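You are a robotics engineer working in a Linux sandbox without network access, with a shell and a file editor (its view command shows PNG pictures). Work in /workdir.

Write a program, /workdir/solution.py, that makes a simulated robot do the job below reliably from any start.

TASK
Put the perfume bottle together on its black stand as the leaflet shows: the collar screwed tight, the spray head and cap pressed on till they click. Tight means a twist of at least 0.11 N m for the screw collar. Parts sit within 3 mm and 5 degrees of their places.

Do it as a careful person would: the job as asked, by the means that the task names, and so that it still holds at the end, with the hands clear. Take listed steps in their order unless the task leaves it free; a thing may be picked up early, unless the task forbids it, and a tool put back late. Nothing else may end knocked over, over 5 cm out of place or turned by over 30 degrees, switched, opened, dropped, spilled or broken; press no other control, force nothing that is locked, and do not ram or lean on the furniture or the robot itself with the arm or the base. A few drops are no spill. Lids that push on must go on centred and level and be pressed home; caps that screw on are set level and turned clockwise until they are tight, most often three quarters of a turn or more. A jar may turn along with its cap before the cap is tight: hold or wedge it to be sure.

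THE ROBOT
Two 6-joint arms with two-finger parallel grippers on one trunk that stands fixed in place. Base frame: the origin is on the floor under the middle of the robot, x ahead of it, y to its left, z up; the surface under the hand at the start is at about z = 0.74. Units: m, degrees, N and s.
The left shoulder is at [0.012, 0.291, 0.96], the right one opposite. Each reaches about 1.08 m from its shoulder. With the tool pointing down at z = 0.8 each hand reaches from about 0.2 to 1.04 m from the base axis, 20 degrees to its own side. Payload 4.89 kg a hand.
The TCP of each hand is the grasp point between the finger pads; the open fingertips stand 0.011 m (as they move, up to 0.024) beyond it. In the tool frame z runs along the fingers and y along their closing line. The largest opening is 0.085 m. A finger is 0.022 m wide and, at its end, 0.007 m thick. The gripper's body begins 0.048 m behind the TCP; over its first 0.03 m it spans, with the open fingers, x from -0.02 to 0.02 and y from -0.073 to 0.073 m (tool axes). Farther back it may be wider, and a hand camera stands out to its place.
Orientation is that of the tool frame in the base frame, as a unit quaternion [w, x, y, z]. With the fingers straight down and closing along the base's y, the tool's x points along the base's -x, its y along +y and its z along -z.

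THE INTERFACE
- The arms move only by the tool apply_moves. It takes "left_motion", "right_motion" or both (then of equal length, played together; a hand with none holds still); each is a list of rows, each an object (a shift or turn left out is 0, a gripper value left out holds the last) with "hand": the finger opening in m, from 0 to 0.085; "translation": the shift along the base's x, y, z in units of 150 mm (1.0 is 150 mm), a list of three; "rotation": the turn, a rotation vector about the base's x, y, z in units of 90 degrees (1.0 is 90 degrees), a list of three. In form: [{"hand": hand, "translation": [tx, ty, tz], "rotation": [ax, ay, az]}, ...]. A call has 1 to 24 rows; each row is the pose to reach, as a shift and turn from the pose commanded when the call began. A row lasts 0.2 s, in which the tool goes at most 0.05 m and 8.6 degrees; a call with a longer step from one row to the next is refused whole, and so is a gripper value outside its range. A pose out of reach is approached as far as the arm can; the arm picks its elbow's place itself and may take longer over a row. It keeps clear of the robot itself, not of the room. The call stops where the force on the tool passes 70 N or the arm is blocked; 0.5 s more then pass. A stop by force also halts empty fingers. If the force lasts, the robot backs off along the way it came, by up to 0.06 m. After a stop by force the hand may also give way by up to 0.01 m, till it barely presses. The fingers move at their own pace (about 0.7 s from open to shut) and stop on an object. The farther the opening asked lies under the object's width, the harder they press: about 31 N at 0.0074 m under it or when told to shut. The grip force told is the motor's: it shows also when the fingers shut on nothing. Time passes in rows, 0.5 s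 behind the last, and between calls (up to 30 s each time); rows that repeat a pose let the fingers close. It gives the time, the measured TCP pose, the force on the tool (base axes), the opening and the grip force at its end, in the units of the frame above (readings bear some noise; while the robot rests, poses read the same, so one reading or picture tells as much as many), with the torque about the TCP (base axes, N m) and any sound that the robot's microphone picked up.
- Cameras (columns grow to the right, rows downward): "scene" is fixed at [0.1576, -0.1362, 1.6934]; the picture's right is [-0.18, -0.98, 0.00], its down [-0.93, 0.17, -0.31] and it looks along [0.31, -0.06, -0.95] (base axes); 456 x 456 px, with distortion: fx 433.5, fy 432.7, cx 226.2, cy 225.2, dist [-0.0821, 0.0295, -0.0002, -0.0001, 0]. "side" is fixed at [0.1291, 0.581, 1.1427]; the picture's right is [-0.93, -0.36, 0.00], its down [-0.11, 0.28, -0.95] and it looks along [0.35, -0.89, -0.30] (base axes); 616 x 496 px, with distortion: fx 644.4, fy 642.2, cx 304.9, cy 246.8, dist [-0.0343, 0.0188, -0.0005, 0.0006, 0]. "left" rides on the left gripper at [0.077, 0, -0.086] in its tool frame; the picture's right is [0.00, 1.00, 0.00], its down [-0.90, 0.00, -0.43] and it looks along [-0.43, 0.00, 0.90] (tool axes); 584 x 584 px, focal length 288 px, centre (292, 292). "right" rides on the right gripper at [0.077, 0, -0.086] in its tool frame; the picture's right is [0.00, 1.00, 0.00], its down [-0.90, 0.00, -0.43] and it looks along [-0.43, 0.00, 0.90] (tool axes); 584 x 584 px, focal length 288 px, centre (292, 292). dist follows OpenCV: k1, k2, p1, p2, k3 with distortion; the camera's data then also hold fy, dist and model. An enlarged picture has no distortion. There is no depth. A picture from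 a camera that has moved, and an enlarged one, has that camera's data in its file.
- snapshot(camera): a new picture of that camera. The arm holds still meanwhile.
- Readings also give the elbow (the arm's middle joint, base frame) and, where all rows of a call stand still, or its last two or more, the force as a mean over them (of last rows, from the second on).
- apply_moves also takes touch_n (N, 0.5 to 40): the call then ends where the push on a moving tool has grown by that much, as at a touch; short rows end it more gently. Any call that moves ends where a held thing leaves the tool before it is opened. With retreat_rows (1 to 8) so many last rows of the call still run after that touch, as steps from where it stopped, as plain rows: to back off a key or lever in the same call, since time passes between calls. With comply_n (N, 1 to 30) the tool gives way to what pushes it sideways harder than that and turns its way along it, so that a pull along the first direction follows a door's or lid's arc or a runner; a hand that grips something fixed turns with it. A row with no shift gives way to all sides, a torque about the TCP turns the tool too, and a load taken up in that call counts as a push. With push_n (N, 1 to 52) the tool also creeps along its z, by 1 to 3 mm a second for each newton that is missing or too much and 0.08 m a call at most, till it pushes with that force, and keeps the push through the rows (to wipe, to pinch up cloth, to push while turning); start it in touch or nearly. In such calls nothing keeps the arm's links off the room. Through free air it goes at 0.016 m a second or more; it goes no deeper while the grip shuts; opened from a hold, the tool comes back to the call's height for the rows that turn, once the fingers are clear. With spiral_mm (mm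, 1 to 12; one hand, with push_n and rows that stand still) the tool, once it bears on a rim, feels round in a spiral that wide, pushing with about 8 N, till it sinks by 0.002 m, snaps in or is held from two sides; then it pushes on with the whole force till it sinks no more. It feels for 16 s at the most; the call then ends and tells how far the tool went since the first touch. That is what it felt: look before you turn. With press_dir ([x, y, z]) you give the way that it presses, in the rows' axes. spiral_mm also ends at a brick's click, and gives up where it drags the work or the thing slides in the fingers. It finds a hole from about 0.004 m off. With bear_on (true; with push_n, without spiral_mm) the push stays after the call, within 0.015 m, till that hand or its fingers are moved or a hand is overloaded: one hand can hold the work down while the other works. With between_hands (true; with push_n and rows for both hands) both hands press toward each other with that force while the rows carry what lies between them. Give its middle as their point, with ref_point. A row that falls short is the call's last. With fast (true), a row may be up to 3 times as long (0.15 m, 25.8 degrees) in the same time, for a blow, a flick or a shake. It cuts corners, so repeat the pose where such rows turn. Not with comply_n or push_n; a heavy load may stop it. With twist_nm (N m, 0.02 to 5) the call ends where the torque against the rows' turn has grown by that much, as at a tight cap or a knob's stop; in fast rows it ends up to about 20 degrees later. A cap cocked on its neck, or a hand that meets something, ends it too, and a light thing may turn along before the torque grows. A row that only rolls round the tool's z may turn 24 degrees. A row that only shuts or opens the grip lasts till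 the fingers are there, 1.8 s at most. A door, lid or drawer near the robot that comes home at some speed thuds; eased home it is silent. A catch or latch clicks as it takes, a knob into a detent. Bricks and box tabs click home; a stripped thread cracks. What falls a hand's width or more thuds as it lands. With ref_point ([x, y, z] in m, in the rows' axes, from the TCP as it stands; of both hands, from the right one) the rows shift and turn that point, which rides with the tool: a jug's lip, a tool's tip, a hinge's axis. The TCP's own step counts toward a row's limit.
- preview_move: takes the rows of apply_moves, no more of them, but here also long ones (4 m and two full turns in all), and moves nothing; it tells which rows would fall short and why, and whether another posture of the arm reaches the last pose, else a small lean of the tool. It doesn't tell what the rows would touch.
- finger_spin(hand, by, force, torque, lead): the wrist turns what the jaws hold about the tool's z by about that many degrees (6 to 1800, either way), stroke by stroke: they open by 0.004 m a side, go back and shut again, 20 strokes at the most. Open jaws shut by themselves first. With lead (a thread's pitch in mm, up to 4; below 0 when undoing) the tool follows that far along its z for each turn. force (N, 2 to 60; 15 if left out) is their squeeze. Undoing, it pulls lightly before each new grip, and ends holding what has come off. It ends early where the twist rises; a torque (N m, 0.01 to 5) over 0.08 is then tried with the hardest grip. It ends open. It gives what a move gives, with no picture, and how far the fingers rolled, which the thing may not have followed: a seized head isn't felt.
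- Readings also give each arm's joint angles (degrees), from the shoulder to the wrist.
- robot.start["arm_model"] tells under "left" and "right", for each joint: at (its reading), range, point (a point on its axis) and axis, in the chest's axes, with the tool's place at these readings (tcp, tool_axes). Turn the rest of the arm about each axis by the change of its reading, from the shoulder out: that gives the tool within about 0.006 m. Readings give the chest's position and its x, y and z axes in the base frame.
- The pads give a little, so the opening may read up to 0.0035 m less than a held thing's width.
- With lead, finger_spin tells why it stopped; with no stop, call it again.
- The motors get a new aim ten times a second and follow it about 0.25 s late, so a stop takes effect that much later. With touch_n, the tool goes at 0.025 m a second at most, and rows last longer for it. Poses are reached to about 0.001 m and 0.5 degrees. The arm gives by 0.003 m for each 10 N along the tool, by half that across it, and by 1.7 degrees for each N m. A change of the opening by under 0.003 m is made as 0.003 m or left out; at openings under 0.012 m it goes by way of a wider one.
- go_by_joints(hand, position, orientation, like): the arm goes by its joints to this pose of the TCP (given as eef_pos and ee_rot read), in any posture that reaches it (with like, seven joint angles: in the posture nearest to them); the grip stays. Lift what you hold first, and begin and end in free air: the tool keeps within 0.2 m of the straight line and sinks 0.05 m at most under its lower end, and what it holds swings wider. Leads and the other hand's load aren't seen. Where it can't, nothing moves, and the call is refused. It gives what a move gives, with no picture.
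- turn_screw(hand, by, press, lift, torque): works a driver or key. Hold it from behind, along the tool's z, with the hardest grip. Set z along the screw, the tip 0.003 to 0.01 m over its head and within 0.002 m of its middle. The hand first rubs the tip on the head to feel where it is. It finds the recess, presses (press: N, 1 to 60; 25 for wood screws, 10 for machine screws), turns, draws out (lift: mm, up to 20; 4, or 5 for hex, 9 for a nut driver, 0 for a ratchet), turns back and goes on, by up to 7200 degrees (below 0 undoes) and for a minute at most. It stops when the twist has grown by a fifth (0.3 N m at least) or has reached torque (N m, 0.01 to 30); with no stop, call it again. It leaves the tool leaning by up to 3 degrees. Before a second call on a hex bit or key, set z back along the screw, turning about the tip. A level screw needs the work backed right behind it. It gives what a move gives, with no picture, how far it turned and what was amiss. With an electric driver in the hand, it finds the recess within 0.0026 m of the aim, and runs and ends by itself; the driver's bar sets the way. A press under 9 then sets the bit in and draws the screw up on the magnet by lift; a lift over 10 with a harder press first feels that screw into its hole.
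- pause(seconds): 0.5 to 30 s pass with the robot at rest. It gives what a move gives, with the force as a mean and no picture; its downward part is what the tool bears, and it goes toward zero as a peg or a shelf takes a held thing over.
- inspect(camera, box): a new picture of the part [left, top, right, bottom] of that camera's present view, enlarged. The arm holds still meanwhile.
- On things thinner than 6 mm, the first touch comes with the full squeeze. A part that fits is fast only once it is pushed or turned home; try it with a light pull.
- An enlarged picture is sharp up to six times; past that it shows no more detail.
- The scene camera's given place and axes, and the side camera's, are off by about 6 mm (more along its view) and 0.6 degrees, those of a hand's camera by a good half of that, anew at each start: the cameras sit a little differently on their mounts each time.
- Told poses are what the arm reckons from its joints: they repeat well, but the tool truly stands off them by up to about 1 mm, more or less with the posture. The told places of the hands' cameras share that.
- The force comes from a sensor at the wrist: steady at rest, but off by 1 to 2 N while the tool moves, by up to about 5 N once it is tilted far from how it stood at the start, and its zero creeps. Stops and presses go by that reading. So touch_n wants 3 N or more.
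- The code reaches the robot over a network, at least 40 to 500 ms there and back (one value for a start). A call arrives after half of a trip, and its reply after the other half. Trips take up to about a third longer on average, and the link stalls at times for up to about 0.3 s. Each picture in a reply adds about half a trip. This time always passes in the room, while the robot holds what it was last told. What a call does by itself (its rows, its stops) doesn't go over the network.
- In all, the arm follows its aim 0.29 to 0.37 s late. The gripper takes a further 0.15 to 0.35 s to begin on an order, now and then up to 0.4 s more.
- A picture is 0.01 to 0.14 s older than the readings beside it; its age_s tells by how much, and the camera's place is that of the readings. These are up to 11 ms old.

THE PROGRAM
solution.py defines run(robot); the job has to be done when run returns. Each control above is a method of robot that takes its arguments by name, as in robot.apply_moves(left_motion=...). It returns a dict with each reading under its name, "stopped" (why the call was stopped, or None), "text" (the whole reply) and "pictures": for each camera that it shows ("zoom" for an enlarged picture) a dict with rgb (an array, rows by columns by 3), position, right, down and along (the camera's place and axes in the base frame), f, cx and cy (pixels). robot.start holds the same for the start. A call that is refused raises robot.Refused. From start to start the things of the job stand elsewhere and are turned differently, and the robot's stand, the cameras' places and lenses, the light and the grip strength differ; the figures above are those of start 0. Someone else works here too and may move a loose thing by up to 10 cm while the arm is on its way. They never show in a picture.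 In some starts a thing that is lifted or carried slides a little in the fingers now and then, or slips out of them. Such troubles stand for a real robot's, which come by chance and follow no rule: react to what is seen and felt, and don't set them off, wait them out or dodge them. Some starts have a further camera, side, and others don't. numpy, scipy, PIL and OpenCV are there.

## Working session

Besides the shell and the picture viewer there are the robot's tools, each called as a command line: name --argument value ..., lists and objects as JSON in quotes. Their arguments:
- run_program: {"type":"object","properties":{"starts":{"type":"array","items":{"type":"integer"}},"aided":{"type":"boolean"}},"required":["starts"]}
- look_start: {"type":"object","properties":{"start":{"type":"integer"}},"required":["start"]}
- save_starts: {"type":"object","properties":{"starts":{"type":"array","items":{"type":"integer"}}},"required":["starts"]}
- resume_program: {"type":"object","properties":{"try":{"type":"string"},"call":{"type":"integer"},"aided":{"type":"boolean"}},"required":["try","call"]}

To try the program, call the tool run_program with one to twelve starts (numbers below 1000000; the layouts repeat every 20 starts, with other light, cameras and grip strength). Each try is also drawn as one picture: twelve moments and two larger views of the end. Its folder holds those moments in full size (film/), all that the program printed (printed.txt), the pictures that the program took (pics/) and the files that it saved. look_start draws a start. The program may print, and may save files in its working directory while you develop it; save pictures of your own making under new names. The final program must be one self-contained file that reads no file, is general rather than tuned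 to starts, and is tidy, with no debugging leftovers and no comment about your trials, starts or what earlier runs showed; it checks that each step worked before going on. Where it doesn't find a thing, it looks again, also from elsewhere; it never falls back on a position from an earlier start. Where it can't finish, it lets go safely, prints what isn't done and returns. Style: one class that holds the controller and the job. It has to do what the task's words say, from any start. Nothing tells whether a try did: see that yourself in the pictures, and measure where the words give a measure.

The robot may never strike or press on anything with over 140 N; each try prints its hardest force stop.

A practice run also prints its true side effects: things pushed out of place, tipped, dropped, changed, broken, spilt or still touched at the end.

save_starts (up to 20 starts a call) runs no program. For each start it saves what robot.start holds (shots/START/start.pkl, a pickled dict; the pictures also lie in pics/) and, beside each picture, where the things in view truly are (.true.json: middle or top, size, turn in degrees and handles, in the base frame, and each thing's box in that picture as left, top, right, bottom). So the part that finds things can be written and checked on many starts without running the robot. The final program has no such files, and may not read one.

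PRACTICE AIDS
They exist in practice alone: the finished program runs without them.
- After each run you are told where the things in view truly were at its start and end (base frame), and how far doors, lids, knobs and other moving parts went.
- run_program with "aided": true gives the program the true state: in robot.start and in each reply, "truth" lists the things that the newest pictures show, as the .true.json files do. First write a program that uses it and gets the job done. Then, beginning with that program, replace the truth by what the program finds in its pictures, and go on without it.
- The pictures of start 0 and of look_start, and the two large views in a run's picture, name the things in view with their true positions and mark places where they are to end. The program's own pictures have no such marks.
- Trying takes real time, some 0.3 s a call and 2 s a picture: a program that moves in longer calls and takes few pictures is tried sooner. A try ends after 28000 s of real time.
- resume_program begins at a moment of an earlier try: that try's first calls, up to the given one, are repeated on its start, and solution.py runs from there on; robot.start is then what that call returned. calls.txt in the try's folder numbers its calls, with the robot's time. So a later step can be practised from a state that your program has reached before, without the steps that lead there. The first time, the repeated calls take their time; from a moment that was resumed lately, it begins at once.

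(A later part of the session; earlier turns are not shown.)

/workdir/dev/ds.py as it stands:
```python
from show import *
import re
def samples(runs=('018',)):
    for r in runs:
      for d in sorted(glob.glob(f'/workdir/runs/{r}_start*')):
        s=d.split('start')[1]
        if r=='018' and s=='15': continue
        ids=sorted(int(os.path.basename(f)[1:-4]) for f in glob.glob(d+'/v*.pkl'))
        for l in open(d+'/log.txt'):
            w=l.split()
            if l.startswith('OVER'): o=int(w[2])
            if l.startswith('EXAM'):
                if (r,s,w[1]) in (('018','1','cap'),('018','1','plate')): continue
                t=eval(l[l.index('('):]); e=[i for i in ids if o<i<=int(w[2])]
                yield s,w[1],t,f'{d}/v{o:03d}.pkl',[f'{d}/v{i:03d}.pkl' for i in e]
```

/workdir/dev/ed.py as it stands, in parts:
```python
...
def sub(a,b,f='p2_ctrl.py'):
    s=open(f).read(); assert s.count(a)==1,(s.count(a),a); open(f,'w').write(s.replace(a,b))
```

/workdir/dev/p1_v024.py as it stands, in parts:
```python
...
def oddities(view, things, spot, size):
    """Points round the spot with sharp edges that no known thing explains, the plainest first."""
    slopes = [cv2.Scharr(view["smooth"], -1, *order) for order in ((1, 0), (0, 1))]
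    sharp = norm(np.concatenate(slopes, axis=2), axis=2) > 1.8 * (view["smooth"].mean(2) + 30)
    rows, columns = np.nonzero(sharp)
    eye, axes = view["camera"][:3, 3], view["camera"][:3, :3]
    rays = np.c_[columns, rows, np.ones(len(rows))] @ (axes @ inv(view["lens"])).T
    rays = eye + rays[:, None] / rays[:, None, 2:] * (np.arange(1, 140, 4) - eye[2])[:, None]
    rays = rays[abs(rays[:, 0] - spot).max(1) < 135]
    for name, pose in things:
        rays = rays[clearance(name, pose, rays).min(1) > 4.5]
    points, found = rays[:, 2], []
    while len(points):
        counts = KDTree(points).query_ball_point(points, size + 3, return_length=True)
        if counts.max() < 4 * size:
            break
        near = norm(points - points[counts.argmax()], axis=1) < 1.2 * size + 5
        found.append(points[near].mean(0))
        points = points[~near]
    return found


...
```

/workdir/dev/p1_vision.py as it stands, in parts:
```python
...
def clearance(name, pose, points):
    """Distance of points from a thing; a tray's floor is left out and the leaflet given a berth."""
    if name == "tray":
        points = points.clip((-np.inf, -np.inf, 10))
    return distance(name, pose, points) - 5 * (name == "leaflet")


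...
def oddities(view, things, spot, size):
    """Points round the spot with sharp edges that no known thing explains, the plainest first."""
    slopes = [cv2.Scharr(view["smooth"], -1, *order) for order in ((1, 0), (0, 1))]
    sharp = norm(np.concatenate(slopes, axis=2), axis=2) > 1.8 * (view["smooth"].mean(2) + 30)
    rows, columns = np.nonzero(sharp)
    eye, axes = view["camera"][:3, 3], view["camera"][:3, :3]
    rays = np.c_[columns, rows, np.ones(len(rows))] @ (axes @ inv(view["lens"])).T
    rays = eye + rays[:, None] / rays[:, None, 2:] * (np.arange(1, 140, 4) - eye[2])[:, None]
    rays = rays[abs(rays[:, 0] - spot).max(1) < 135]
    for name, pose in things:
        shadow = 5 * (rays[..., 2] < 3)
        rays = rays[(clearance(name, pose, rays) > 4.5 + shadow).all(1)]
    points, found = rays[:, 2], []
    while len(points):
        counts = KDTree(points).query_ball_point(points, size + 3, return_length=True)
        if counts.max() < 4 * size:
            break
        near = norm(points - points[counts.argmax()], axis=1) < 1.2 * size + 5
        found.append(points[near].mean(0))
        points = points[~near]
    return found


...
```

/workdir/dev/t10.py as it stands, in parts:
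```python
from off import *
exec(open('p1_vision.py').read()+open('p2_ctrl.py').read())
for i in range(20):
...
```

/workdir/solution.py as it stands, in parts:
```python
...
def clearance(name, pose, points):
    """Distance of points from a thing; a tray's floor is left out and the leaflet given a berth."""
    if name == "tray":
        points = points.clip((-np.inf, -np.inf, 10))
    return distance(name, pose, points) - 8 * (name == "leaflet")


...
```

```bash
cd /workdir/dev && sed -n 360,700p p2_ctrl.py; cat p3_debug.py
```

```text
        """Sees how the part lies in the fingers and tells whether it is still there."""
        if not self.holding():
            return False
        name, held = self.load
        view = self.look_at(name, self.pose() @ held)
        pads = view["hand"] @ frame((0, 0, -15))
        slid = [view["hand"] @ raised(held, -slide) for slide in np.arange(0, 14, 0.7)]
        score, pose = match(view, alone(name), slid, 0.3, (0.4, 0.4, 1, 0.5, 2, 0.5), pads)[0]
        steady = fit([view], alone(name), slid[0], (1, 0.5, 0.4, 0.5, 2, 0.5), pads, 1)
        if steady[0] > score - 0.06:
            score, pose = steady
        if score < 0.5:
            tipped = [pads @ frame(turn=(0, tilt, 0)) @ inv(pads) @ guess
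                      for tilt in range(-24, 25, 3) for guess in slid[::3]]
            other = match(view, alone(name), tipped, 9, (2, 0.5, 2, 0.5, 3, 0.5), pads)[0]
            if other[0] > score + 0.08:
                score, pose = other
        self.load = name, inv(view["hand"]) @ pose
        return score > 0.3

    def locate_bottle(self, coming=None):
        """Measures the bottle's place, with or without the coming part, and gives the view."""
        models = [stacked("stand", self.built, self.built)]
        top = self.top()
        lowest = np.clip(top - 35, 20, 80)
        if coming:
            foot = SEAT[coming] + PARTS[coming].proud
            models.append(models[0] + [(coming, frame((0, 0, foot)), False)])
            top = max(top, foot + size_of(coming)[1])
        view = self.look(carry(self.stand, [(0, 0, lowest), (0, 0, top)]), 45 if lowest < 30 else 34)
        score, stand = best_first(match(view, model, spun("stand", self.stand, 12, 2), 8)[0]
                                  for model in models)[0]
        if score < 0.35:
            return None
        self.stand = level(stand[:3, 3], wrap(yaw_of(stand), 90))
        return view

    def search_bottle(self):
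        """Looks for the bottle from higher up, round the place where it was last seen."""
        model = stacked("stand", self.built, self.built)
        for shift in ((0, 0, 0), (-80, 0, 0), (0, 90, 0), (0, -90, 0)):
            spot = self.stand[:3, 3] + shift
            self.travel(level(spot + (20, 0, 215 + self.top() / 2)))
            view = self.look([spot, spot + (0, 0, self.top())], 150)
            guesses = [pose for x, y in itertools.product(range(-100, 101, 50), repeat=2)
                       for pose in spun("stand", level(spot + (x, y, 0)), step=4)]
            score, stand = match(view, model, guesses, 26)[0]
            if score > 0.33:
                self.stand = stand
                return
        raise RuntimeError("the stand was not found")

    def check(self, name):
        """Looks at the bottle and gives the pose of the part on it, or None."""
        above = max(self.top(), SEAT[name] + size_of(name)[1] + 10) + 30
        for back in (30, 10, 45):
            self.travel(self.stand @ frame((-back, 0, above)), opening=85)
            view = self.locate_bottle(name)
            if view is None:
                self.search_bottle()
                continue
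            guesses = [raised(self.stand, SEAT[name] + rise) for rise in np.arange(-2, 20, 0.7)]
            score, pose = match(view, stacked(name, self.built), guesses, 0.3,
                                (0.3, 0.5, 2, 1, 1, 2))[0]
            if score > 0.4 and has_colour(view, name, pose):
                return pose
        return None

    # Picking up

    def plan_grasp(self, name, pose):
        """The (room, grasp) from above that leaves the most room round the fingers."""
        part = PARTS[name]
        point = carry(pose, (0, 0, part.tips + finger_reach(part.width)))
        yaw = wrap(yaw_of(self.trays[part.tray] if is_round(name) else pose), 90)
        plans = []
        for turn, spare in itertools.product(range(-90, 91, 15 if is_round(name) else 90), (10, 5)):
            grasp = Grasp(level(point, yaw + turn), part.width, part.width + spare)
            room = min(4, self.room(grasp.pose, grasp.opening, name))
            merit = room + spare / 5 - abs(turn) / 100 - 9 * (abs(yaw + turn) > 110)
            plans.append((merit, room, grasp))
        return best_first(plans)[0][1:]

    def take(self, name, pose, grasp):
        """Shuts the fingers round the part; if they meet something else, notes where."""
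        self.move(grasp.pose, touch_n=5)
        if self.pose()[2, 3] < grasp.pose[2, 3] + 1.5:
            if grasp.opening > grasp.width + 6:
                self.grip(grasp.width + 3)
            self.grip(0)
            if abs(self.opening() - grasp.width) < 1.6:
                held = inv(self.pose()) @ pose
                self.load = name, frame(held[:3, 3] * (1, 0, 1), (0, pitch_of(held), 0))
                self.load_width = self.opening()
                self.waiting.pop(name, None)
                return True
        tips = [(0, side * (grasp.width / 2 + 7), -finger_reach(grasp.width)) for side in (1, -1)]
        self.snags += [("snag", raised(level(tip), -8)) for tip in carry(self.pose(), tips)]
        self.grip(max(grasp.opening, self.opening() + 4))
        return False

    def pick(self, name, pose):
        """Takes an upright part from above and tells whether that worked."""
        part, (_, grasp) = PARTS[name], self.plan_grasp(name, pose)
        self.move(at_height(grasp.pose, self.pose()[2, 3]),
                  at_height(grasp.pose, pose[2, 3] + size_of(name)[1] + 30), opening=grasp.opening)
        if not self.take(name, pose, grasp):
            return False
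        if not self.measure_load():
            self.release()
            return False
        if name in RESTS and abs(pose[2, 3] - part.rest) < 0.5:
            place = level(self.floor_under(pose[:3, 3]), yaw_of(self.trays[part.tray]))
            self.fixtures.setdefault(RESTS[name], place)
        self.move(raised(grasp.pose, 90 if name == "pump" else 10), step=10)
        return True

    def rearrange(self, name, pose):
        """Moves a toppled or hemmed-in part to a free place, turning it towards upright.

        Gives the point near which it then lies.
        """
        for _, grasp in regrips(name, pose):
            way = [grasp.pose @ frame((0, 0, back)) for back in (0, 12, 35)]
            if (all(self.room(step, grasp.opening, name) > 1 for step in way + [raised(way[-1], 40)])
                    and self.reaches(*way[::-1])):
                break
        else:
            print("NO REGRIP", name)  # dev
            self.snags = []
            return middle_of(name, pose)
        print("REGRIP", name, round(_, 1), _P(grasp.pose), _P(inv(grasp.pose) @ pose))  # dev
        if self.travel(way[-1], opening=grasp.opening) and self.take(name, pose, grasp):
            self.set_down()
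        return carry(self.pose(), (0, 0, -20))

    def set_down(self):
        """Sets the held part on a free spot of the table, or an upright pump in its holder."""
        name, held = self.load
        target, spots, approach = landing(name, held), self.free_spots(name)[:3], 12
        if name == "pump" and tilt_of(target) < 1:
            spots, approach = [self.fixtures["holder"][:3, 3] + (0, 0, 16)], 90
            self.move(raised(self.aim, 30), step=10)
            self.measure_load()
        low = target @ inv(self.load[1])
        low = raised(low, max(-2, 1 - carry(low, hand_points(self.opening()))[:, 2].min()))
        ways = [level(spot, yaw * HANDS[self.hand]) @ low for spot in spots for yaw in (90, 60, 0)]
        low = next((way for way in ways if self.room(way, self.opening() + 9, name) > 1
                    and self.reaches(way)), ways[0])
        if self.travel(raised(low, approach)):
            self.move(low, step=3, touch_n=4)
        elif self.holding():
            self.move(at_height(self.aim, 20), step=10, touch_n=4)
        self.release()

    def fetch(self, name, near):
        """Takes the part from its tray or, if it has gone astray, from near a point."""
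        for attempt in range(12):
            pose = self.find(name) if near is None else self.trace(name, near)
            if tilt_of(pose) > 7 or self.plan_grasp(name, pose)[0] < 0:
                near = self.rearrange(name, pose)
            elif self.pick(name, pose):
                self.snags = []
                return
            elif attempt:
                near = pose[:3, 3]
        raise RuntimeError(f"the {name} could not be picked up")

    # Fitting

    def put(self, name):
        """Sets the held part on the bottle, unless it is lost on the way."""
        part, top = PARTS[name], self.top()
        for _ in range(5):
            if self.holding():
                self.travel(self.stand @ frame((32, 0, top + 18)) @ inv(self.load[1]))
            if not self.holding():
                return
            view = self.locate_bottle()
            if view is None:
                self.search_bottle()
                continue
            if not self.measure_load():
                continue
            _, guide = fit([view], stacked(part.onto, self.built),
                           raised(self.stand, SEAT[part.onto]), (0.5, 0.5, 0.01, 0.01, 0.01, 1),
                           start=0.5)
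            axis = at_height(guide, 0)
            lowest = axis @ inv(self.load[1])
            seat = raised(lowest, SEAT[name] + part.proud)
            if self.move(raised(lowest, top + 15), raised(lowest, top + 8)):
                self.move(raised(seat, -4), step=2, touch_n=6)
            for attempt in range(2):
                gap = self.pose()[2, 3] - seat[2, 3]
                print("GAP", name, round(gap, 1), np.round((self.pose() - seat)[:2, 3], 1))  # dev
                if not self.holding() or gap < 1 and (attempt or name != "head"):
                    return
                swing = 14 if is_round(name) else 1.5
                self.twist(axis, -swing, swing, 0, push_n=8)
            if self.pose()[2, 3] - seat[2, 3] < np.clip(top - SEAT[name] - part.proud - 3, 1, 9):
                return
            self.move(raised(lowest, top + 8), step=5)
        raise RuntimeError(f"the {name} does not go on")

    def grip_collar(self, collar, yaw):
        """Takes the collar on the neck with the hand turned to this yaw; gives the idle torque."""
        width, foot = PARTS["collar"].width, max(collar[2, 3], SEAT["collar"])
        grasp = level((*collar[:2, 3], foot + 7 + finger_reach(width)), yaw)
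        self.move(at_height(grasp, self.pose()[2, 3]), grasp, opening=width + 9, step=8)
        idle = self.reading("moment")[2]
        self.grip(0)
        return idle

    def run_down(self, collar):
        """Turns the collar down its thread, stroke by stroke, until it resists."""
        for stroke in range(10):
            self.grip_collar(raised(collar, -stroke * THREAD_PITCH * 160 / 360), 75)
            free = self.twist(collar, -160, push_n=11, twist_nm=0.08)
            self.release()
            if not free:
                return

    def tighten(self, collar):
        """Twists the collar, pressing down so that the stand stays put; gives the torque held."""
        idle, torques = self.grip_collar(collar, 60), [0, 0]
        for _ in range(12):
            self.twist(collar, -6, -6, push_n=12)
            torques = sorted(torques + [self.reading("moment")[2] - idle])
            print("torque", round(self.reading("moment")[2] - idle, 2))  # dev
            if torques[-2] > TIGHT + 0.055:
                break
        self.release()
        return torques[-2]

    def screw(self, collar):
        for _ in range(4):
            self.run_down(collar)
            collar = self.check("collar")
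            if collar is None:
                break
            if collar[2, 3] > SEAT["collar"] + 2.2:
                # It has caught part of the way down: ease it back before going on.
                self.grip_collar(collar, -75)
                self.twist(collar, 150, push_n=8)
                self.release()
            elif self.tighten(collar) > TIGHT + 0.025:
                return
        raise RuntimeError("the collar could not be screwed tight")

    def press(self, name, pose):
        """Presses the part home with the shut fingers, no harder than it takes to click."""
        for _ in range(3):
            top = level(carry(pose, (0, 0, size_of(name)[1] + finger_reach(0))), yaw_of(self.stand))
            self.move(raised(top, 12), opening=0)
            self.grip(0)
            self.move(raised(top, -4), step=1.5, touch_n=4)
            for force in (15, 25, 35, 45, 52):
                self.move(*[self.aim] * 5, push_n=force)
                if self.clicked:
                    break
            self.move(raised(top, 10), step=5)
            print("CLICK", name, self.clicked, force)  # dev
            pose = self.check(name)
            if pose is None:
                break
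            if self.clicked and pose[2, 3] < SEAT[name] + 2.5:
                return
        raise RuntimeError(f"the {name} did not click home")

    # The job

    def place(self, name):
        """Brings the part onto the bottle and gives its pose there."""
        pose = last_held_at = None
        for _ in range(6):
            if pose is None:
                self.fetch(name, last_held_at)
            if self.load or self.pick(name, pose):
                self.clicked = False
                self.put(name)
                self.release()
            last_held_at = self.pose()[:3, 3]
            pose = self.check(name)
            if pose is not None and pose[2, 3] < SEAT[name] + PARTS[name].proud + 2:
                return pose
        raise RuntimeError(f"the {name} could not be set in place")

    def assemble(self):
        self.survey_table()
        self.switch_to("left")
        for hand in ("right", "left"):
            self.use(hand)
            self.calibrate()
            self.survey()
        # The trays now show how far off the scene camera was.
        error = self.middle - sum(tray[:3, 3] for tray in self.trays.values()) / 2
        self.middle -= error
        if "leaflet" in self.fixtures:
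            self.fixtures["leaflet"][:3, 3] -= error
        for name in PARTS:
            pose = self.place(name)
            if name == "collar":
                self.screw(pose)
            elif name in ("head", "cap"):
                self.press(name, pose)
            self.built.append(name)

    def withdraw(self):
        """Sets down whatever is still held and takes the hand clear of the work."""
        self.aim = self.pose()
        if self.holding():
            self.set_down()
        self.release()
        if self.middle is not None:
            self.park()

    def work(self):
        for stage in (self.assemble, self.withdraw):
            try:
                stage()
            except (RuntimeError, self.robot.Refused) as trouble:
                print(_tb.format_exc())  # dev
                print(f"Stopped: {trouble}.")
        missing = [name for name in PARTS if name not in self.built]
        if missing:
            print(f"Not done: {', '.join(missing)}.")


def run(robot):
    BottleAssembler(robot).work()


# ---- development only ----
import pickle as _pk, traceback as _tb
np.set_printoptions(suppress=True, linewidth=200)
_N={'perfume stand':'stand','glass flask':'flask','lacquer sleeve':'sleeve','square shoulder plate':'plate','neck seal':'seal','pump with its dip tube':'pump','neck band':'band','screw collar':'collar','spray head':'head','round perfume cap':'cap','bottle tray':'tray_l','trim tray':'tray_r','perfume leaflet':'leaflet'}
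_G={'n':0,'T':{},'in':0}
_LOG=open('log.txt','w',buffering=1); _print=print
def print(*a): _print(' '.join(' '.join(str(x).split()) for x in a).replace('[ ','['),file=_LOG)
def _say(*a): print(*a); _print(*a)
def _P(T): return 'None' if T is None else str(T.round()) if T.ndim==1 else f"{np.round(T[:3,3],2)} {np.round(turn_of(T),1)}"
def _truth(r):
    ch=[]
    for t in r.get('truth') or []:
        n=_N.get(t['name'])
        if n:
            v=(round(t['centre'][0]*1000),round(t['centre'][1]*1000),round(t['foot_top_z'][0]*1000-740),round(t['foot_top_z'][1]*1000-740),round(t['yaw']),round(t['tilt']))
            o=_G.setdefault('S',{}).get(n)
            if o is None or abs(np.array(o)-v).max()>1 or (n==_G.get('part') and o!=v): ch.append(f'{n}{v}'.replace(' ','')); _G['S'][n]=v
            _G['T'][n]=v
    if ch: print('TRUE',*ch)
_call=BottleAssembler.call
def _dcall(self,control,**a):
    r=_call(self,control,**a); _G['n']+=1; h=self.hand; _G['job']=self
    if control in('inspect','snapshot'):
        print(f"#{_G['n']} {control} {h}", r['text'].partition('heard:')[2][:30])
    else:
        p=self.pose(); o=' '.join(f'{k}={v}' for k,v in a.items() if not k.endswith('motion') and k!='hand')
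        extra=[l for l in r['text'].split('\n') if l and not l.startswith(('left_','right_','chest','t:','left joints','right joints','truth','stops so far'))]
        extra=' | '.join(extra).replace("the force on the tool changed by as much as was asked; the commanded pose now lies on the row's line, as far along as the tool got",'TOUCH')
        print(f"#{_G['n']} {control[:2]} {h[0]} n{len(a.get(h+'_motion',[]))} t{r['t']}",np.round(p[:3,3],1),np.round(coordinates(p)[[4,5,3]],1),'F',r[h+'_force'],'Mz',r[h+'_moment'][2],'o',round(r[h+'_opening']*1000,1),round(r[h+'_gripper_force']),o,extra[:320])
    _truth(r)
    return r
BottleAssembler.call=_dcall
def _save(view):
    if 'id' not in view: view['id']=_G['n']; view['fits']=[]
    d={q:view[q] for q in view if q not in('smooth','fields','rgb')}; d['truth']=dict(_G['T']); d['part']=_G.get('part')
    if 'job' in _G and _G['job'].middle is not None: d['things']=_G['job'].things(_G.get('part')); d['middle']=_G['job'].middle
    if 'jpg' not in view: d['jpg']=view['jpg']=cv2.imencode('.jpg',view['rgb'],[cv2.IMWRITE_JPEG_QUALITY,96,cv2.IMWRITE_JPEG_SAMPLING_FACTOR,cv2.IMWRITE_JPEG_SAMPLING_FACTOR_444])[1]
    _pk.dump(d,open(f"v{view['id']:03d}.pkl",'wb'))
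_look=BottleAssembler.look
def _dlook(self,*a):
    v=_look(self,*a); v['asked']=a; _save(v); return v
BottleAssembler.look=_dlook
def _note(kind,view,model,pose,s,T,say=True):
    if say: print(' ',kind,model[0][0],len(model),round(s,2),_P(T))
    if 'id' not in view: _save(view)
    view['fits'].append((model,pose,T,s)); _save(view)
_fit=fit; _match=match; _solve=solve_mount
def fit(views,model,pose,*a,**k):
    s,T=_fit(views,model,pose,*a,**k)
    if not _G['in']:
        for view in views: _note('fit',view,model,pose,s,T,view is views[0])
    return s,T
def match(view,model,guesses,*a,**k):
    _G['in']+=1; r=_match(view,model,guesses,*a,**k); _G['in']-=1
    _note('match',view,model,guesses[0],*r[0]); return r
def solve_mount(v,s,told,stand):
    r=_solve(v,s,told,stand); each=[round(_fit([dict(w,camera=w['hand']@r[1])],alone('stand'),r[2],[.01]*6)[0],2) for w in v]
    print('MOUNT',len(s),_P(inv(told)@r[1]),*each,'|',round(r[0],2)); return r
def _wrap(name):
    f=getattr(BottleAssembler,name,None)
    if f is None: return
    def g(self,*a,**k):
        if name=='place': _G['part']=a[0]
        _G['in']+=name=='examine'
        r=f(self,*a,**k)
        _G['in']-=name=='examine'
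        w=a[0] if a and isinstance(a[0],str) else ''
        x=''
        if name=='measure_load' and self.load: w=self.hand; x=self.load[0]+' '+_P(self.load[1])
        if name=='check' and r is not None: x=f"rise {r[2,3]-SEAT[w]:.1f} off {np.round((r-self.stand)[:2,3],1)}"
        if name in('check','find','trace'): x+=f" true {_G['T'].get(w)}"
        print('>>',name,w,_P(r) if isinstance(r,np.ndarray) else (f'{r[0]:.2f} mid{middle_of(w,r[1]).round(1)} tilt {tilt_of(r[1]):.0f}' if name=='examine' else r),x); return r
    setattr(BottleAssembler,name,g)
for _m in 'place find pick put check measure_load screw press tighten trace examine rearrange take set_down'.split(): _wrap(_m)
_run=run
def run(robot):
    _truth(robot.start)
    try: _run(robot)
    except Exception: print(_tb.format_exc()); _print(_tb.format_exc()[-400:])
    _print('calls',_G['n'],'built',len(_G['job'].built)-1)
```

```bash
cd /workdir/dev && cat t17.py; cat /tmp/o1.txt | head -50; cat h_slip.py; cat sm; cat ed.py
```

```text
from ds import *
ims=[]
for s,name,t,o,e in samples():
    v=loadv(o); spot=v['asked'][0][0]; t0=time.time(); F=oddities(v,v['things'],spot,span_of(name))
    d=[round(norm(p[:2]-t[:2])) for p in F]
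    print(s,name,t[-1],'dist from spot',round(abs(spot[:2]-t[:2]).max()),d[:7],round(time.time()-t0,1))
    im=v['rgb'].copy()
    for k,p in enumerate(F[:5]): cv2.putText(im,str(k),tuple(project(v,p).astype(int).tolist()),0,1,(0,255,0),2)
    cv2.putText(im,f'{s} {name}',(5,30),0,1,(0,255,255),2); ims.append(im)
sheet(ims[:20],5,300)
1 seal 180 dist from spot 4 [2, 130, 90] 0.2
1 pump 99 dist from spot 41 [25, 110] 0.3
1 sleeve 90 dist from spot 24 [105, 3] 0.3
1 flask 76 dist from spot 83 [77, 90, 154, 21] 0.3
1 head 90 dist from spot 29 [3, 66, 20, 126, 90, 53, 101] 0.2
1 band 164 dist from spot 115 [8, 310, 256, 251] 0.1
2 seal 61 dist from spot 21 [33, 4, 137, 69, 122] 0.1
2 pump 100 dist from spot 31 [11, 103, 92, 128, 129, 182] 0.4
2 sleeve 90 dist from spot 112 [11, 126, 80, 122, 175, 235] 0.4
2 flask 90 dist from spot 54 [84, 124, 2] 0.1
2 head 90 dist from spot 32 [2, 29, 61, 122, 117, 58, 47] 0.3
2 band 147 dist from spot 7 [11, 31, 38, 59, 124, 80, 86] 0.3
2 cap 81 dist from spot 45 [18, 162, 165, 27, 56, 41] 0.3
2 plate 8 dist from spot 9 [52, 26, 115, 139, 131, 98, 168] 0.5
4 seal 90 dist from spot 65 [50, 3] 0.1
4 pump 93 dist from spot 26 [22] 0.2
4 sleeve 107 dist from spot 52 [35, 34, 205] 0.2
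4 flask 79 dist from spot 47 [129, 8] 0.2
4 head 0 dist from spot 63 [4, 99, 175, 139, 81, 99, 117] 0.3
4 band 53 dist from spot 13 [8, 50, 63, 126, 20, 87, 52] 0.2
4 cap 90 dist from spot 162 [123, 124, 179, 96, 239] 0.2
4 plate 7 dist from spot 12 [7, 123, 61, 81, 57] 0.3
6 seal 61 dist from spot 73 [1, 67, 134, 128] 0.3
6 sleeve 90 dist from spot 61 [16, 135, 24] 0.3
6 flask 90 dist from spot 84 [135, 28, 139] 0.3
6 head 90 dist from spot 41 [3, 106, 115, 68, 117, 143, 110] 0.2
6 band 180 dist from spot 125 [13, 154, 67, 164] 0.3
6 collar 0 dist from spot 43 [3, 189, 153] 0.2
6 cap 0 dist from spot 21 [8, 52] 0.1
6 plate 180 dist from spot 92 [132, 9, 167, 149, 95] 0.3
9 seal 0 dist from spot 18 [4, 24, 65, 134, 51] 0.2
9 pump 86 dist from spot 29 [14] 0.4
9 sleeve 0 dist from spot 161 [230, 33] 0.2
9 flask 90 dist from spot 33 [85, 12] 0.2
9 head 90 dist from spot 30 [1, 77, 66, 103] 0.1
9 band 0 dist from spot 102 [4, 104, 160] 0.2
9 plate 167 dist from spot 62 [5, 135, 120] 0.3

# harness: the whole job, letting go of each part once during its lift
_put=BottleAssembler.put; _done=set()
def _dput(self,name):
    if name in _done or name in SKIP: return _put(self,name)
    _done.add(name)
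    rng=np.random.default_rng(int(abs(self.stand[0,3])*1000)+len(_done))
    T=at_height(self.aim,rng.uniform(70,130)+35*(name=='pump')-self.load[1][2,3])@frame(turn=(rng.uniform(-3,3),rng.uniform(-6,6),0))
    self.move(at_height(self.aim,T[2,3]),T); print('DROP',name); self.release()
BottleAssembler.put=_dput
#!/usr/bin/env python3
"""sm RUNNO : one summary per start"""
import sys,glob,re
for d in sorted(glob.glob(f'/workdir/runs/{sys.argv[1]}_start*'),key=lambda d:int(d.split('start')[1])):
    L=open(d+'/log.txt').read().split('\n'); out=[]; n=0; tq=[]; last={}
    for l in L:
        w=l.split()
        if l.startswith('#'):
            n=int(w[0][1:])
            if "thud" in l and not (out and "DROP" in out[-1]): out.append(f"THUD#{n}")
            m=re.search(r'(stopped[^|]*|out of reach)',l)
            if m and 'TOUCH' not in l and 'torque grew' not in l: out.append(f'[#{n} {m[0][:90]}]')
        elif l.startswith('GAP'):
            if abs(float(w[2]))>1: out.append(f'gap:{w[1]}{w[2]}#{n}')
        elif l.startswith('MOUNT 5'): out.append('cal'+w[-1])
        elif l.startswith(">> rearrange"): out.append(f"rearr:{w[2]}#{n}")
        elif l.startswith(("FETCHED","NO REGRIP")): out.append(w[0])
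        elif l.startswith("DROP"): out.append(f"\n   DROP:{w[1]}#{n}")
        elif l.startswith(">> examine"): out.append(f"ex{w[3]}/{w[-1]}")
        elif l.startswith(">> trace"): out.append(f"(true {w[-1]}")
        elif l.startswith('torque'): tq.append(float(w[1]))
        elif l.startswith('>> screw'): out.append('tq%s'%sorted(tq)[-3:])
        elif l.startswith('CLICK'): out.append(w[1]+w[-1] if w[2]=='True' else w[1]+'-NOCLICK')
        elif l.startswith('>> check') and 'None true' in l: out.append(f'NOCHECK:{w[2]}#{n}')
        elif l.startswith('>>') and 'False' in l: out.append(f'{w[1]}:{w[2]}:False#{n}')
        elif l.startswith('>> measure_load'):
            v=[float(x) for x in re.findall(r'-?\d+\.\d*',l)]
            if w[4] in last:
                dv=[round(a-b,1) for a,b in zip(v,last[w[4]])]
                if max(abs(x) for x in dv)>1.3: out.append(f'slid:{w[4]}(x{dv[0]} z{dv[2]} r{dv[4]})#{n}')
            last[w[4]]=v
        elif 'Error' in l and not 'raise' in l or 'Refused' in l: out.append(l[-120:])
        elif l.startswith(('Traceback','Not done')): out.append(l[-90:])
    print(d.split('/')[-1],n,' '.join(out))
import re
def method(name,new,f='p2_ctrl.py',after=None):
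    """replace (or insert after another) a method / function"""
    s=open(f).read()
    ind='    ' if f.startswith('p2') else ''
    pat=lambda n: re.compile(r'^'+ind+r'def '+n+r'\(.*?\n(?=\n+'+(r'(    [d#@]|\S)' if ind else r'\S')+r'|\Z)',re.S|re.M)
    new=new.strip('\n')+'\n' if new else ''
    m=pat(name).search(s)
    if m: s=s[:m.start()-(0 if new else 1 if ind else 2)]+new+s[m.end():]
    else:
        m=pat(after).search(s); s=s[:m.end()]+('\n' if ind else '\n\n')+new+s[m.end():]
    open(f,'w').write(s)
def sub(a,b,f='p2_ctrl.py'):
    s=open(f).read(); assert s.count(a)==1,(s.count(a),a); open(f,'w').write(s.replace(a,b))
```

```bash
cd /workdir/dev && cat > /tmp/e.py <<'EOF'
from ed import *
sub("""        shadow = 5 * (rays[..., 2] < 3)
        rays = rays[(clearance(name, pose, rays) > 4.5 + shadow).all(1)]
""","""        rays = rays[clearance(name, pose, rays).min(1) > 4.5]
""",'p1_vision.py')
sub('- 5 * (name == "leaflet")','- 8 * (name == "leaflet")','p1_vision.py')
EOF
PYTHONPATH=. python /tmp/e.py && python t17.py > /tmp/o2.txt; diff <(cut -d']' -f1 /tmp/o1.txt) <(cut -d']' -f1 /tmp/o2.txt) | head -20; ./mk final && awk 'length>100' ../solution.py
```

```text
1277 ../solution.py
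# Oblongs: how much longer than wide each half is, and the radius where the corners' rounding begins.
    """A pose between two. Its yaw never goes by way of a half turn, where the wrist's range ends."""
    places = offsets[2:-2] + peak * (before - after) / np.minimum(before - 2 * here + after, -1e-6) / 4
        """Looks down on the hand's tray, or so far outward of it, and notes where the parts wait."""
        view = self.look(carry(self.stand, [(0, 0, lowest), (0, 0, top)]), 45 if lowest < 30 else 34)
            if (all(self.room(step, grasp.opening, name) > 1 for step in way + [raised(way[-1], 40)])
```

run_program --starts '[100,101,102,104]'

```text
start 100: the program ran to its end; ended at 649 s after 313 calls; force stops 0; side effects: none; picture: runs/029_start100/film.png
truly, at the start (base frame, m): perfume stand middle [0.501, -0.118, 0.75], turned -111.0 degrees; glass flask middle [0.484, 0.107, 0.788], turned -98.0 degrees; lacquer sleeve middle [0.561, 0.096, 0.774], turned -98.0 degrees; square shoulder plate middle [0.509, -0.331, 0.756], turned -104.0 degrees; neck seal middle [0.471, 0.013, 0.752], turned -98.0 degrees; pump with its dip tube middle [0.548, 0.002, 0.801], turned -98.0 degrees; neck band middle [0.408, -0.401, 0.747], turned -104.0 degrees; screw collar middle [0.432, -0.299, 0.754], turned -104.0 degrees; spray head middle [0.419, -0.352, 0.75], turned -104.0 degrees; round perfume cap middle [0.488, -0.414, 0.764], turned -104.0 degrees; bottle tray middle [0.516, 0.057, 0.787], turned -98.0 degrees; perfume leaflet middle [0.723, -0.124, 0.873], turned -90.0 degrees; trim tray middle [0.461, -0.358, 0.747], turned -104.0 degrees; purple pyjama top middle [0.838, -0.587, 0.784], its own corners (two of the hem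, then the upper outer ends) [[0.932, -0.588, 0.743], [0.826, -0.605, 0.742], [0.931, -0.467, 0.752], [0.9, -0.653, 0.741]], the middle of its top edge [0.731, -0.545, 0.744], 12% lying open; blue plug middle [0.643, -0.752, 0.745], turned -96.0 degrees; blue lead middle [0.535, -0.776, 0.742]
truly, at the end (base frame, m): perfume stand middle [0.502, -0.118, 0.75], turned -106.0 degrees; glass flask middle [0.503, -0.118, 0.792], turned -106.0 degrees; lacquer sleeve middle [0.502, -0.118, 0.79], turned -106.0 degrees; square shoulder plate middle [0.503, -0.118, 0.822], turned -105.0 degrees; neck seal middle [0.503, -0.118, 0.836], turned -111.0 degrees; pump with its dip tube middle [0.503, -0.117, 0.809], turned -112.0 degrees; neck band middle [0.503, -0.118, 0.831], turned -15.0 degrees; screw collar middle [0.503, -0.118, 0.837], turned -131.0 degrees; spray head middle [0.503, -0.117, 0.859], turned -105.0 degrees; round perfume cap middle [0.503, -0.118, 0.855], turned -105.0 degrees; blue lead middle [0.535, -0.776, 0.742]; trim tray middle [0.461, -0.358, 0.747], turned -104.0 degrees; bottle tray middle [0.516, 0.057, 0.787], turned -98.0 degrees; blue plug middle [0.635, -0.82, 0.744], turned -96.0 degrees; lit mirror middle [0.766, -0.77, 0.845], turned -96.0 degrees; purple pyjama top middle [0.838, -0.587, 0.784], its own corners (two of the hem, then the upper outer ends) [[0.932, -0.588, 0.743], [0.826, -0.605, 0.742], [0.931, -0.467, 0.752], [0.9, -0.653, 0.741]], the middle of its top edge [0.731, -0.545, 0.744], 12% lying open

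start 101: the program ran to its end; ended at 1136 s after 532 calls; force stops 0; side effects: none; picture: runs/029_start101/film.png
truly, at the start (base frame, m): perfume stand middle [0.528, -0.147, 0.75], turned -102.0 degrees; glass flask middle [0.522, 0.105, 0.788], turned -82.0 degrees; lacquer sleeve middle [0.599, 0.117, 0.774], turned -82.0 degrees; square shoulder plate middle [0.562, -0.285, 0.756], turned -87.0 degrees; neck seal middle [0.536, 0.011, 0.752], turned -82.0 degrees; pump with its dip tube middle [0.613, 0.023, 0.801], turned -82.0 degrees; neck band middle [0.453, -0.497, 0.743], turned -150.0 degrees; screw collar middle [0.479, -0.278, 0.754], turned -87.0 degrees; spray head middle [0.482, -0.332, 0.75], turned -87.0 degrees; round perfume cap middle [0.566, -0.371, 0.764], turned -87.0 degrees; bottle tray middle [0.566, 0.066, 0.787], turned -82.0 degrees; perfume leaflet middle [0.775, -0.156, 0.873], turned -96.0 degrees; trim tray middle [0.524, -0.325, 0.747], turned -87.0 degrees
truly, at the end (base frame, m): perfume stand middle [0.528, -0.147, 0.75], turned -102.0 degrees; glass flask middle [0.529, -0.147, 0.792], turned -103.0 degrees; lacquer sleeve middle [0.529, -0.147, 0.79], turned -102.0 degrees; square shoulder plate middle [0.528, -0.148, 0.822], turned -102.0 degrees; neck seal middle [0.529, -0.148, 0.836], turned -137.0 degrees; pump with its dip tube middle [0.529, -0.147, 0.809], turned -177.0 degrees; neck band middle [0.529, -0.147, 0.831], turned -165.0 degrees; screw collar middle [0.529, -0.147, 0.837], turned 165.0 degrees; spray head middle [0.53, -0.147, 0.867], turned -114.0 degrees; round perfume cap middle [0.566, -0.371, 0.764], turned -87.0 degrees; blue lead middle [0.605, -0.752, 0.742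]; trim tray middle [0.524, -0.325, 0.747], turned -87.0 degrees; bottle tray middle [0.566, 0.066, 0.787], turned -82.0 degrees; lit mirror middle [0.836, -0.738, 0.845], turned -94.0 degrees
Stopped: the head could not be set in place.
Not done: head, cap.

start 102: the program ran to its end; ended at 532 s after 292 calls; force stops 0; side effects: none; picture: runs/029_start102/film.png
truly, at the start (base frame, m): perfume stand middle [0.579, -0.009, 0.75], turned -94.0 degrees; glass flask middle [0.563, 0.274, 0.788], turned -100.0 degrees; lacquer sleeve middle [0.64, 0.26, 0.774], turned -100.0 degrees; square shoulder plate middle [0.642, -0.129, 0.756], turned -88.0 degrees; neck seal middle [0.546, 0.18, 0.752], turned -100.0 degrees; pump with its dip tube middle [0.623, 0.166, 0.801], turned -100.0 degrees; neck band middle [0.545, -0.326, 0.743], turned -171.0 degrees; screw collar middle [0.56, -0.12, 0.754], turned -88.0 degrees; spray head middle [0.562, -0.175, 0.75], turned -88.0 degrees; round perfume cap middle [0.645, -0.215, 0.764], turned -88.0 degrees; bottle tray middle [0.593, 0.223, 0.787], turned -100.0 degrees; trim tray middle [0.604, -0.169, 0.747], turned -88.0 degrees; perfume leaflet middle [0.815, 0.079, 0.873], turned -87.0 degrees
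truly, at the end (base frame, m): perfume stand middle [0.579, -0.009, 0.75], turned -94.0 degrees; glass flask middle [0.579, -0.009, 0.792], turned -95.0 degrees; lacquer sleeve middle [0.579, -0.009, 0.79], turned -95.0 degrees; square shoulder plate middle [0.579, -0.009, 0.822], turned -95.0 degrees; neck seal middle [0.579, -0.009, 0.836], turned -101.0 degrees; pump with its dip tube middle [0.58, -0.009, 0.809], turned -105.0 degrees; neck band middle [0.579, -0.009, 0.831], turned -179.0 degrees; screw collar middle [0.579, -0.009, 0.837], turned -106.0 degrees; spray head middle [0.58, -0.009, 0.86], turned -94.0 degrees; round perfume cap middle [0.579, -0.009, 0.855], turned -95.0 degrees; blue lead middle [0.715, -0.573, 0.742]; bottle tray middle [0.593, 0.223, 0.787], turned -100.0 degrees; trim tray middle [0.604, -0.169, 0.747], turned -88.0 degrees; blue plug middle [0.818, -0.536, 0.745], turned -88.0 degrees; blue plug middle [0.819, -0.604, 0.744], turned -88.0 degrees

start 104: the program ran to its end; ended at 537 s after 285 calls; force stops 0; side effects: none; picture: runs/029_start104/film.png
truly, at the start (base frame, m): perfume stand middle [0.585, -0.082, 0.75], turned -62.0 degrees; glass flask middle [0.53, 0.226, 0.788], turned -82.0 degrees; lacquer sleeve middle [0.607, 0.237, 0.774], turned -82.0 degrees; square shoulder plate middle [0.595, -0.212, 0.756], turned -94.0 degrees; neck seal middle [0.543, 0.132, 0.752], turned -82.0 degrees; pump with its dip tube middle [0.621, 0.143, 0.801], turned -82.0 degrees; neck band middle [0.508, -0.299, 0.747], turned -94.0 degrees; screw collar middle [0.514, -0.194, 0.754], turned -94.0 degrees; spray head middle [0.509, -0.249, 0.75], turned -94.0 degrees; round perfume cap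 middle [0.588, -0.298, 0.764], turned -94.0 degrees; bottle tray middle [0.574, 0.187, 0.787], turned -82.0 degrees; trim tray middle [0.552, -0.247, 0.747], turned -94.0 degrees; perfume leaflet middle [0.783, -0.057, 0.873], turned -91.0 degrees; purple pyjama top middle [0.935, -0.445, 0.784], its own corners (two of the hem, then the upper outer ends) [[1.029, -0.438, 0.743], [0.924, -0.464, 0.742], [1.016, -0.317, 0.752], [1.003, -0.505, 0.741]], the middle of its top edge [0.825, -0.413, 0.744], 12% lying open; blue plug middle [0.756, -0.627, 0.745], turned -90.0 degrees
truly, at the end (base frame, m): perfume stand middle [0.586, -0.083, 0.75], turned -70.0 degrees; glass flask middle [0.587, -0.083, 0.792], turned -71.0 degrees; lacquer sleeve middle [0.587, -0.083, 0.79], turned -70.0 degrees; square shoulder plate middle [0.586, -0.082, 0.822], turned -70.0 degrees; neck seal middle [0.586, -0.083, 0.836], turned -73.0 degrees; pump with its dip tube middle [0.587, -0.082, 0.809], turned -77.0 degrees; neck band middle [0.587, -0.082, 0.831], turned -10.0 degrees; screw collar middle [0.587, -0.083, 0.837], turned -82.0 degrees; spray head middle [0.587, -0.083, 0.859], turned -70.0 degrees; round perfume cap middle [0.587, -0.083, 0.855], turned -70.0 degrees; trim tray middle [0.552, -0.247, 0.747], turned -94.0 degrees; bottle tray middle [0.574, 0.187, 0.787], turned -82.0 degrees; blue lead middle [0.651, -0.661, 0.742]; blue plug middle [0.756, -0.627, 0.745], turned -90.0 degrees; blue plug middle [0.754, -0.695, 0.744], turned -90.0 degrees
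```

```bash
cd /workdir/runs/029_start101 && ls | head; ls pics | wc -l; ls pics | tail -5; sed -n 225,330p calls.txt | cut -c1-220
```

```text
calls.txt
film
film.png
pics
printed.txt
solution.py
254
579_zoom.png
580_zoom.json
580_zoom.png
587_zoom.json
587_zoom.png
225 497.1 s apply_moves
226 498.6 s apply_moves
227 501.9 s apply_moves
228 502.2 s inspect
229 508.3 s apply_moves
230 510.1 s apply_moves
231 511.6 s apply_moves
232 513.1 s apply_moves
233 514.6 s apply_moves
234 516.2 s apply_moves
235 517.7 s apply_moves
236 519.2 s apply_moves
237 520.8 s apply_moves
238 522.3 s apply_moves
239 523.9 s apply_moves
240 525.4 s apply_moves
241 526.9 s apply_moves
242 528.4 s apply_moves
243 530.4 s apply_moves
244 532.3 s apply_moves
245 534.4 s apply_moves
246 534.7 s inspect
247 537.6 s apply_moves
248 537.9 s inspect
249 541.2 s apply_moves
250 541.4 s inspect
251 543.4 s apply_moves
252 544.9 s apply_moves
253 546.2 s apply_moves
254 547.7 s apply_moves
255 548.0 s inspect
256 549.9 s apply_moves
257 551.8 s apply_moves
258 554.7 s apply_moves
259 555.0 s inspect
260 556.7 s inspect
261 558.5 s apply_moves
262 562.2 s apply_moves
263 564.9 s apply_moves
264 567.7 s apply_moves
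265 569.6 s apply_moves
266 571.2 s apply_moves
267 572.7 s apply_moves
268 573.0 s inspect
269 577.5 s apply_moves
270 579.9 s apply_moves
271 580.2 s inspect
272 583.1 s apply_moves
273 583.4 s inspect
274 586.4 s apply_moves
275 588.0 s apply_moves
276 589.3 s apply_moves
277 590.8 s apply_moves
278 591.1 s inspect
279 592.7 s apply_moves
280 594.6 s apply_moves
281 597.0 s apply_moves
282 597.3 s inspect
283 599.2 s inspect
284 601.0 s apply_moves
285 603.3 s apply_moves
286 606.0 s apply_moves
287 608.0 s apply_moves
288 609.5 s apply_moves
289 611.7 s apply_moves
290 612.1 s inspect
291 617.4 s apply_moves
292 619.0 s apply_moves
293 620.6 s apply_moves
294 622.1 s apply_moves
295 622.4 s inspect
296 624.0 s apply_moves
297 625.5 s apply_moves
298 627.3 s apply_moves
299 627.6 s inspect
300 629.6 s inspect
301 631.4 s apply_moves
302 633.6 s apply_moves
303 636.4 s apply_moves
304 639.1 s apply_moves
305 640.7 s apply_moves
306 642.2 s apply_moves
307 643.8 s apply_moves
308 644.1 s inspect
309 646.1 s inspect
310 648.0 s apply_moves
311 650.1 s apply_moves
312 652.8 s apply_moves
313 654.8 s apply_moves
314 656.3 s apply_moves
315 658.4 s apply_moves
316 658.7 s inspect
317 663.4 s apply_moves
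318 663.7 s inspect
319 668.4 s apply_moves
320 668.7 s inspect
321 673.4 s apply_moves
322 675.1 s apply_moves
323 675.4 s inspect
324 679.9 s apply_moves
325 680.3 s inspect
326 682.0 s apply_moves
327 687.7 s apply_moves
328 688.0 s inspect
329 689.7 s apply_moves
330 693.3 s apply_moves
```

View /workdir/runs/029_start101/film.png

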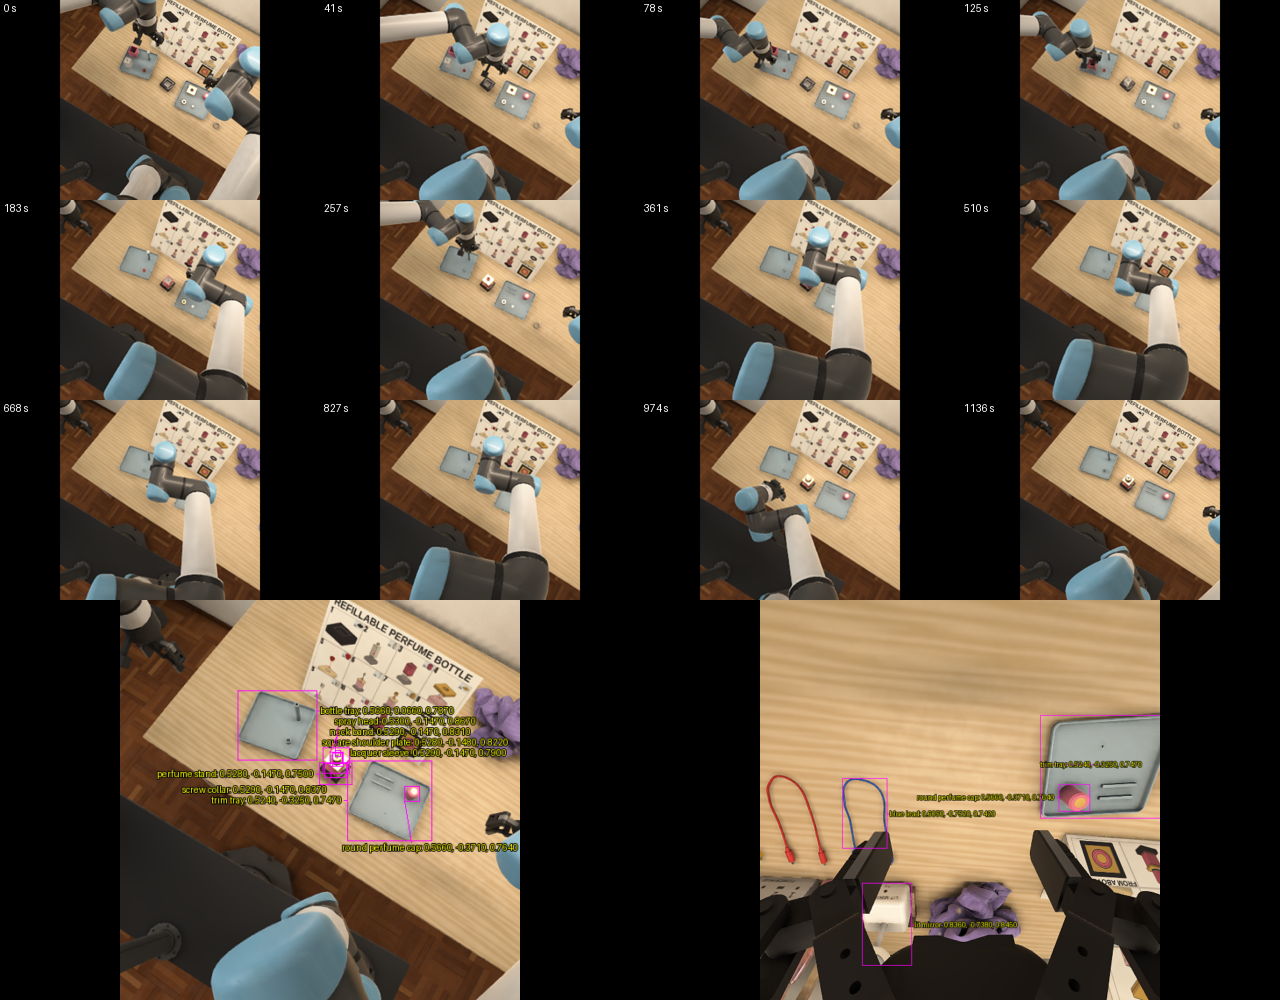

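```bash
cd /workdir/runs/029_start101 && ls pics | grep png | tr '\n' ' '; cat > /tmp/m.py <<'EOF'
import sys,glob,cv2,numpy as np
d=sys.argv[1]; a,b=int(sys.argv[2]),int(sys.argv[3]); cols=int(sys.argv[4]); S=int(sys.argv[5])
fs=[f for f in sorted(glob.glob(f'/workdir/runs/{d}/pics/*.png')) if a<=int(f.split('/')[-1][:3])<=b]
ims=[]
for f in fs:
    im=cv2.resize(cv2.imread(f),(S,S),interpolation=cv2.INTER_AREA); cv2.putText(im,f.split('/')[-1][:3],(3,18),0,0.6,(0,255,255),2); ims.append(im)
while len(ims)%cols: ims.append(np.zeros_like(ims[0]))
cv2.imwrite('/tmp/a.png',np.vstack([np.hstack(ims[i:i+cols]) for i in range(0,len(ims),cols)]))
EOF
cp /tmp/m.py /workdir/dev/pics.py; python /tmp/m.py 029_start101 240 365 5 300
```

```text
000_left.png 000_right.png 000_scene.png 000_side.png 005_zoom.png 008_zoom.png 010_zoom.png 013_zoom.png 015_zoom.png 019_zoom.png 025_zoom.png 027_zoom.png 030_zoom.png 033_zoom.png 035_zoom.png 039_zoom.png 042_zoom.png 045_zoom.png 051_zoom.png 056_zoom.png 058_zoom.png 066_zoom.png 069_zoom.png 072_zoom.png 076_zoom.png 079_zoom.png 081_zoom.png 087_zoom.png 092_zoom.png 093_zoom.png 102_zoom.png 107_zoom.png 109_zoom.png 115_zoom.png 120_zoom.png 121_zoom.png 128_zoom.png 133_zoom.png 135_zoom.png 141_zoom.png 145_zoom.png 146_zoom.png 155_zoom.png 159_zoom.png 161_zoom.png 167_zoom.png 171_zoom.png 172_zoom.png 184_zoom.png 189_zoom.png 194_zoom.png 195_zoom.png 205_zoom.png 210_zoom.png 212_zoom.png 217_zoom.png 221_zoom.png 222_zoom.png 231_zoom.png 271_zoom.png 290_zoom.png 293_zoom.png 295_zoom.png 300_zoom.png 304_zoom.png 305_zoom.png 314_zoom.png 317_zoom.png 319_zoom.png 324_zoom.png 328_zoom.png 329_zoom.png 337_zoom.png 342_zoom.png 346_zoom.png 347_zoom.png 356_zoom.png 357_zoom.png 364_zoom.png 366_zoom.png 369_zoom.png 372_zoom.png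 374_zoom.png 377_zoom.png 380_zoom.png 395_zoom.png 397_zoom.png 400_zoom.png 404_zoom.png 422_zoom.png 425_zoom.png 428_zoom.png 431_zoom.png 436_zoom.png 440_zoom.png 441_zoom.png 449_zoom.png 454_zoom.png 458_zoom.png 459_zoom.png 466_zoom.png 468_zoom.png 471_zoom.png 474_zoom.png 476_zoom.png 479_zoom.png 482_zoom.png 498_zoom.png 500_zoom.png 503_zoom.png 506_zoom.png 521_zoom.png 523_zoom.png 526_zoom.png 529_zoom.png 544_zoom.png 546_zoom.png 549_zoom.png 552_zoom.png 557_zoom.png 562_zoom.png 563_zoom.png 570_zoom.png 575_zoom.png 579_zoom.png 580_zoom.png 587_zoom.png 
```

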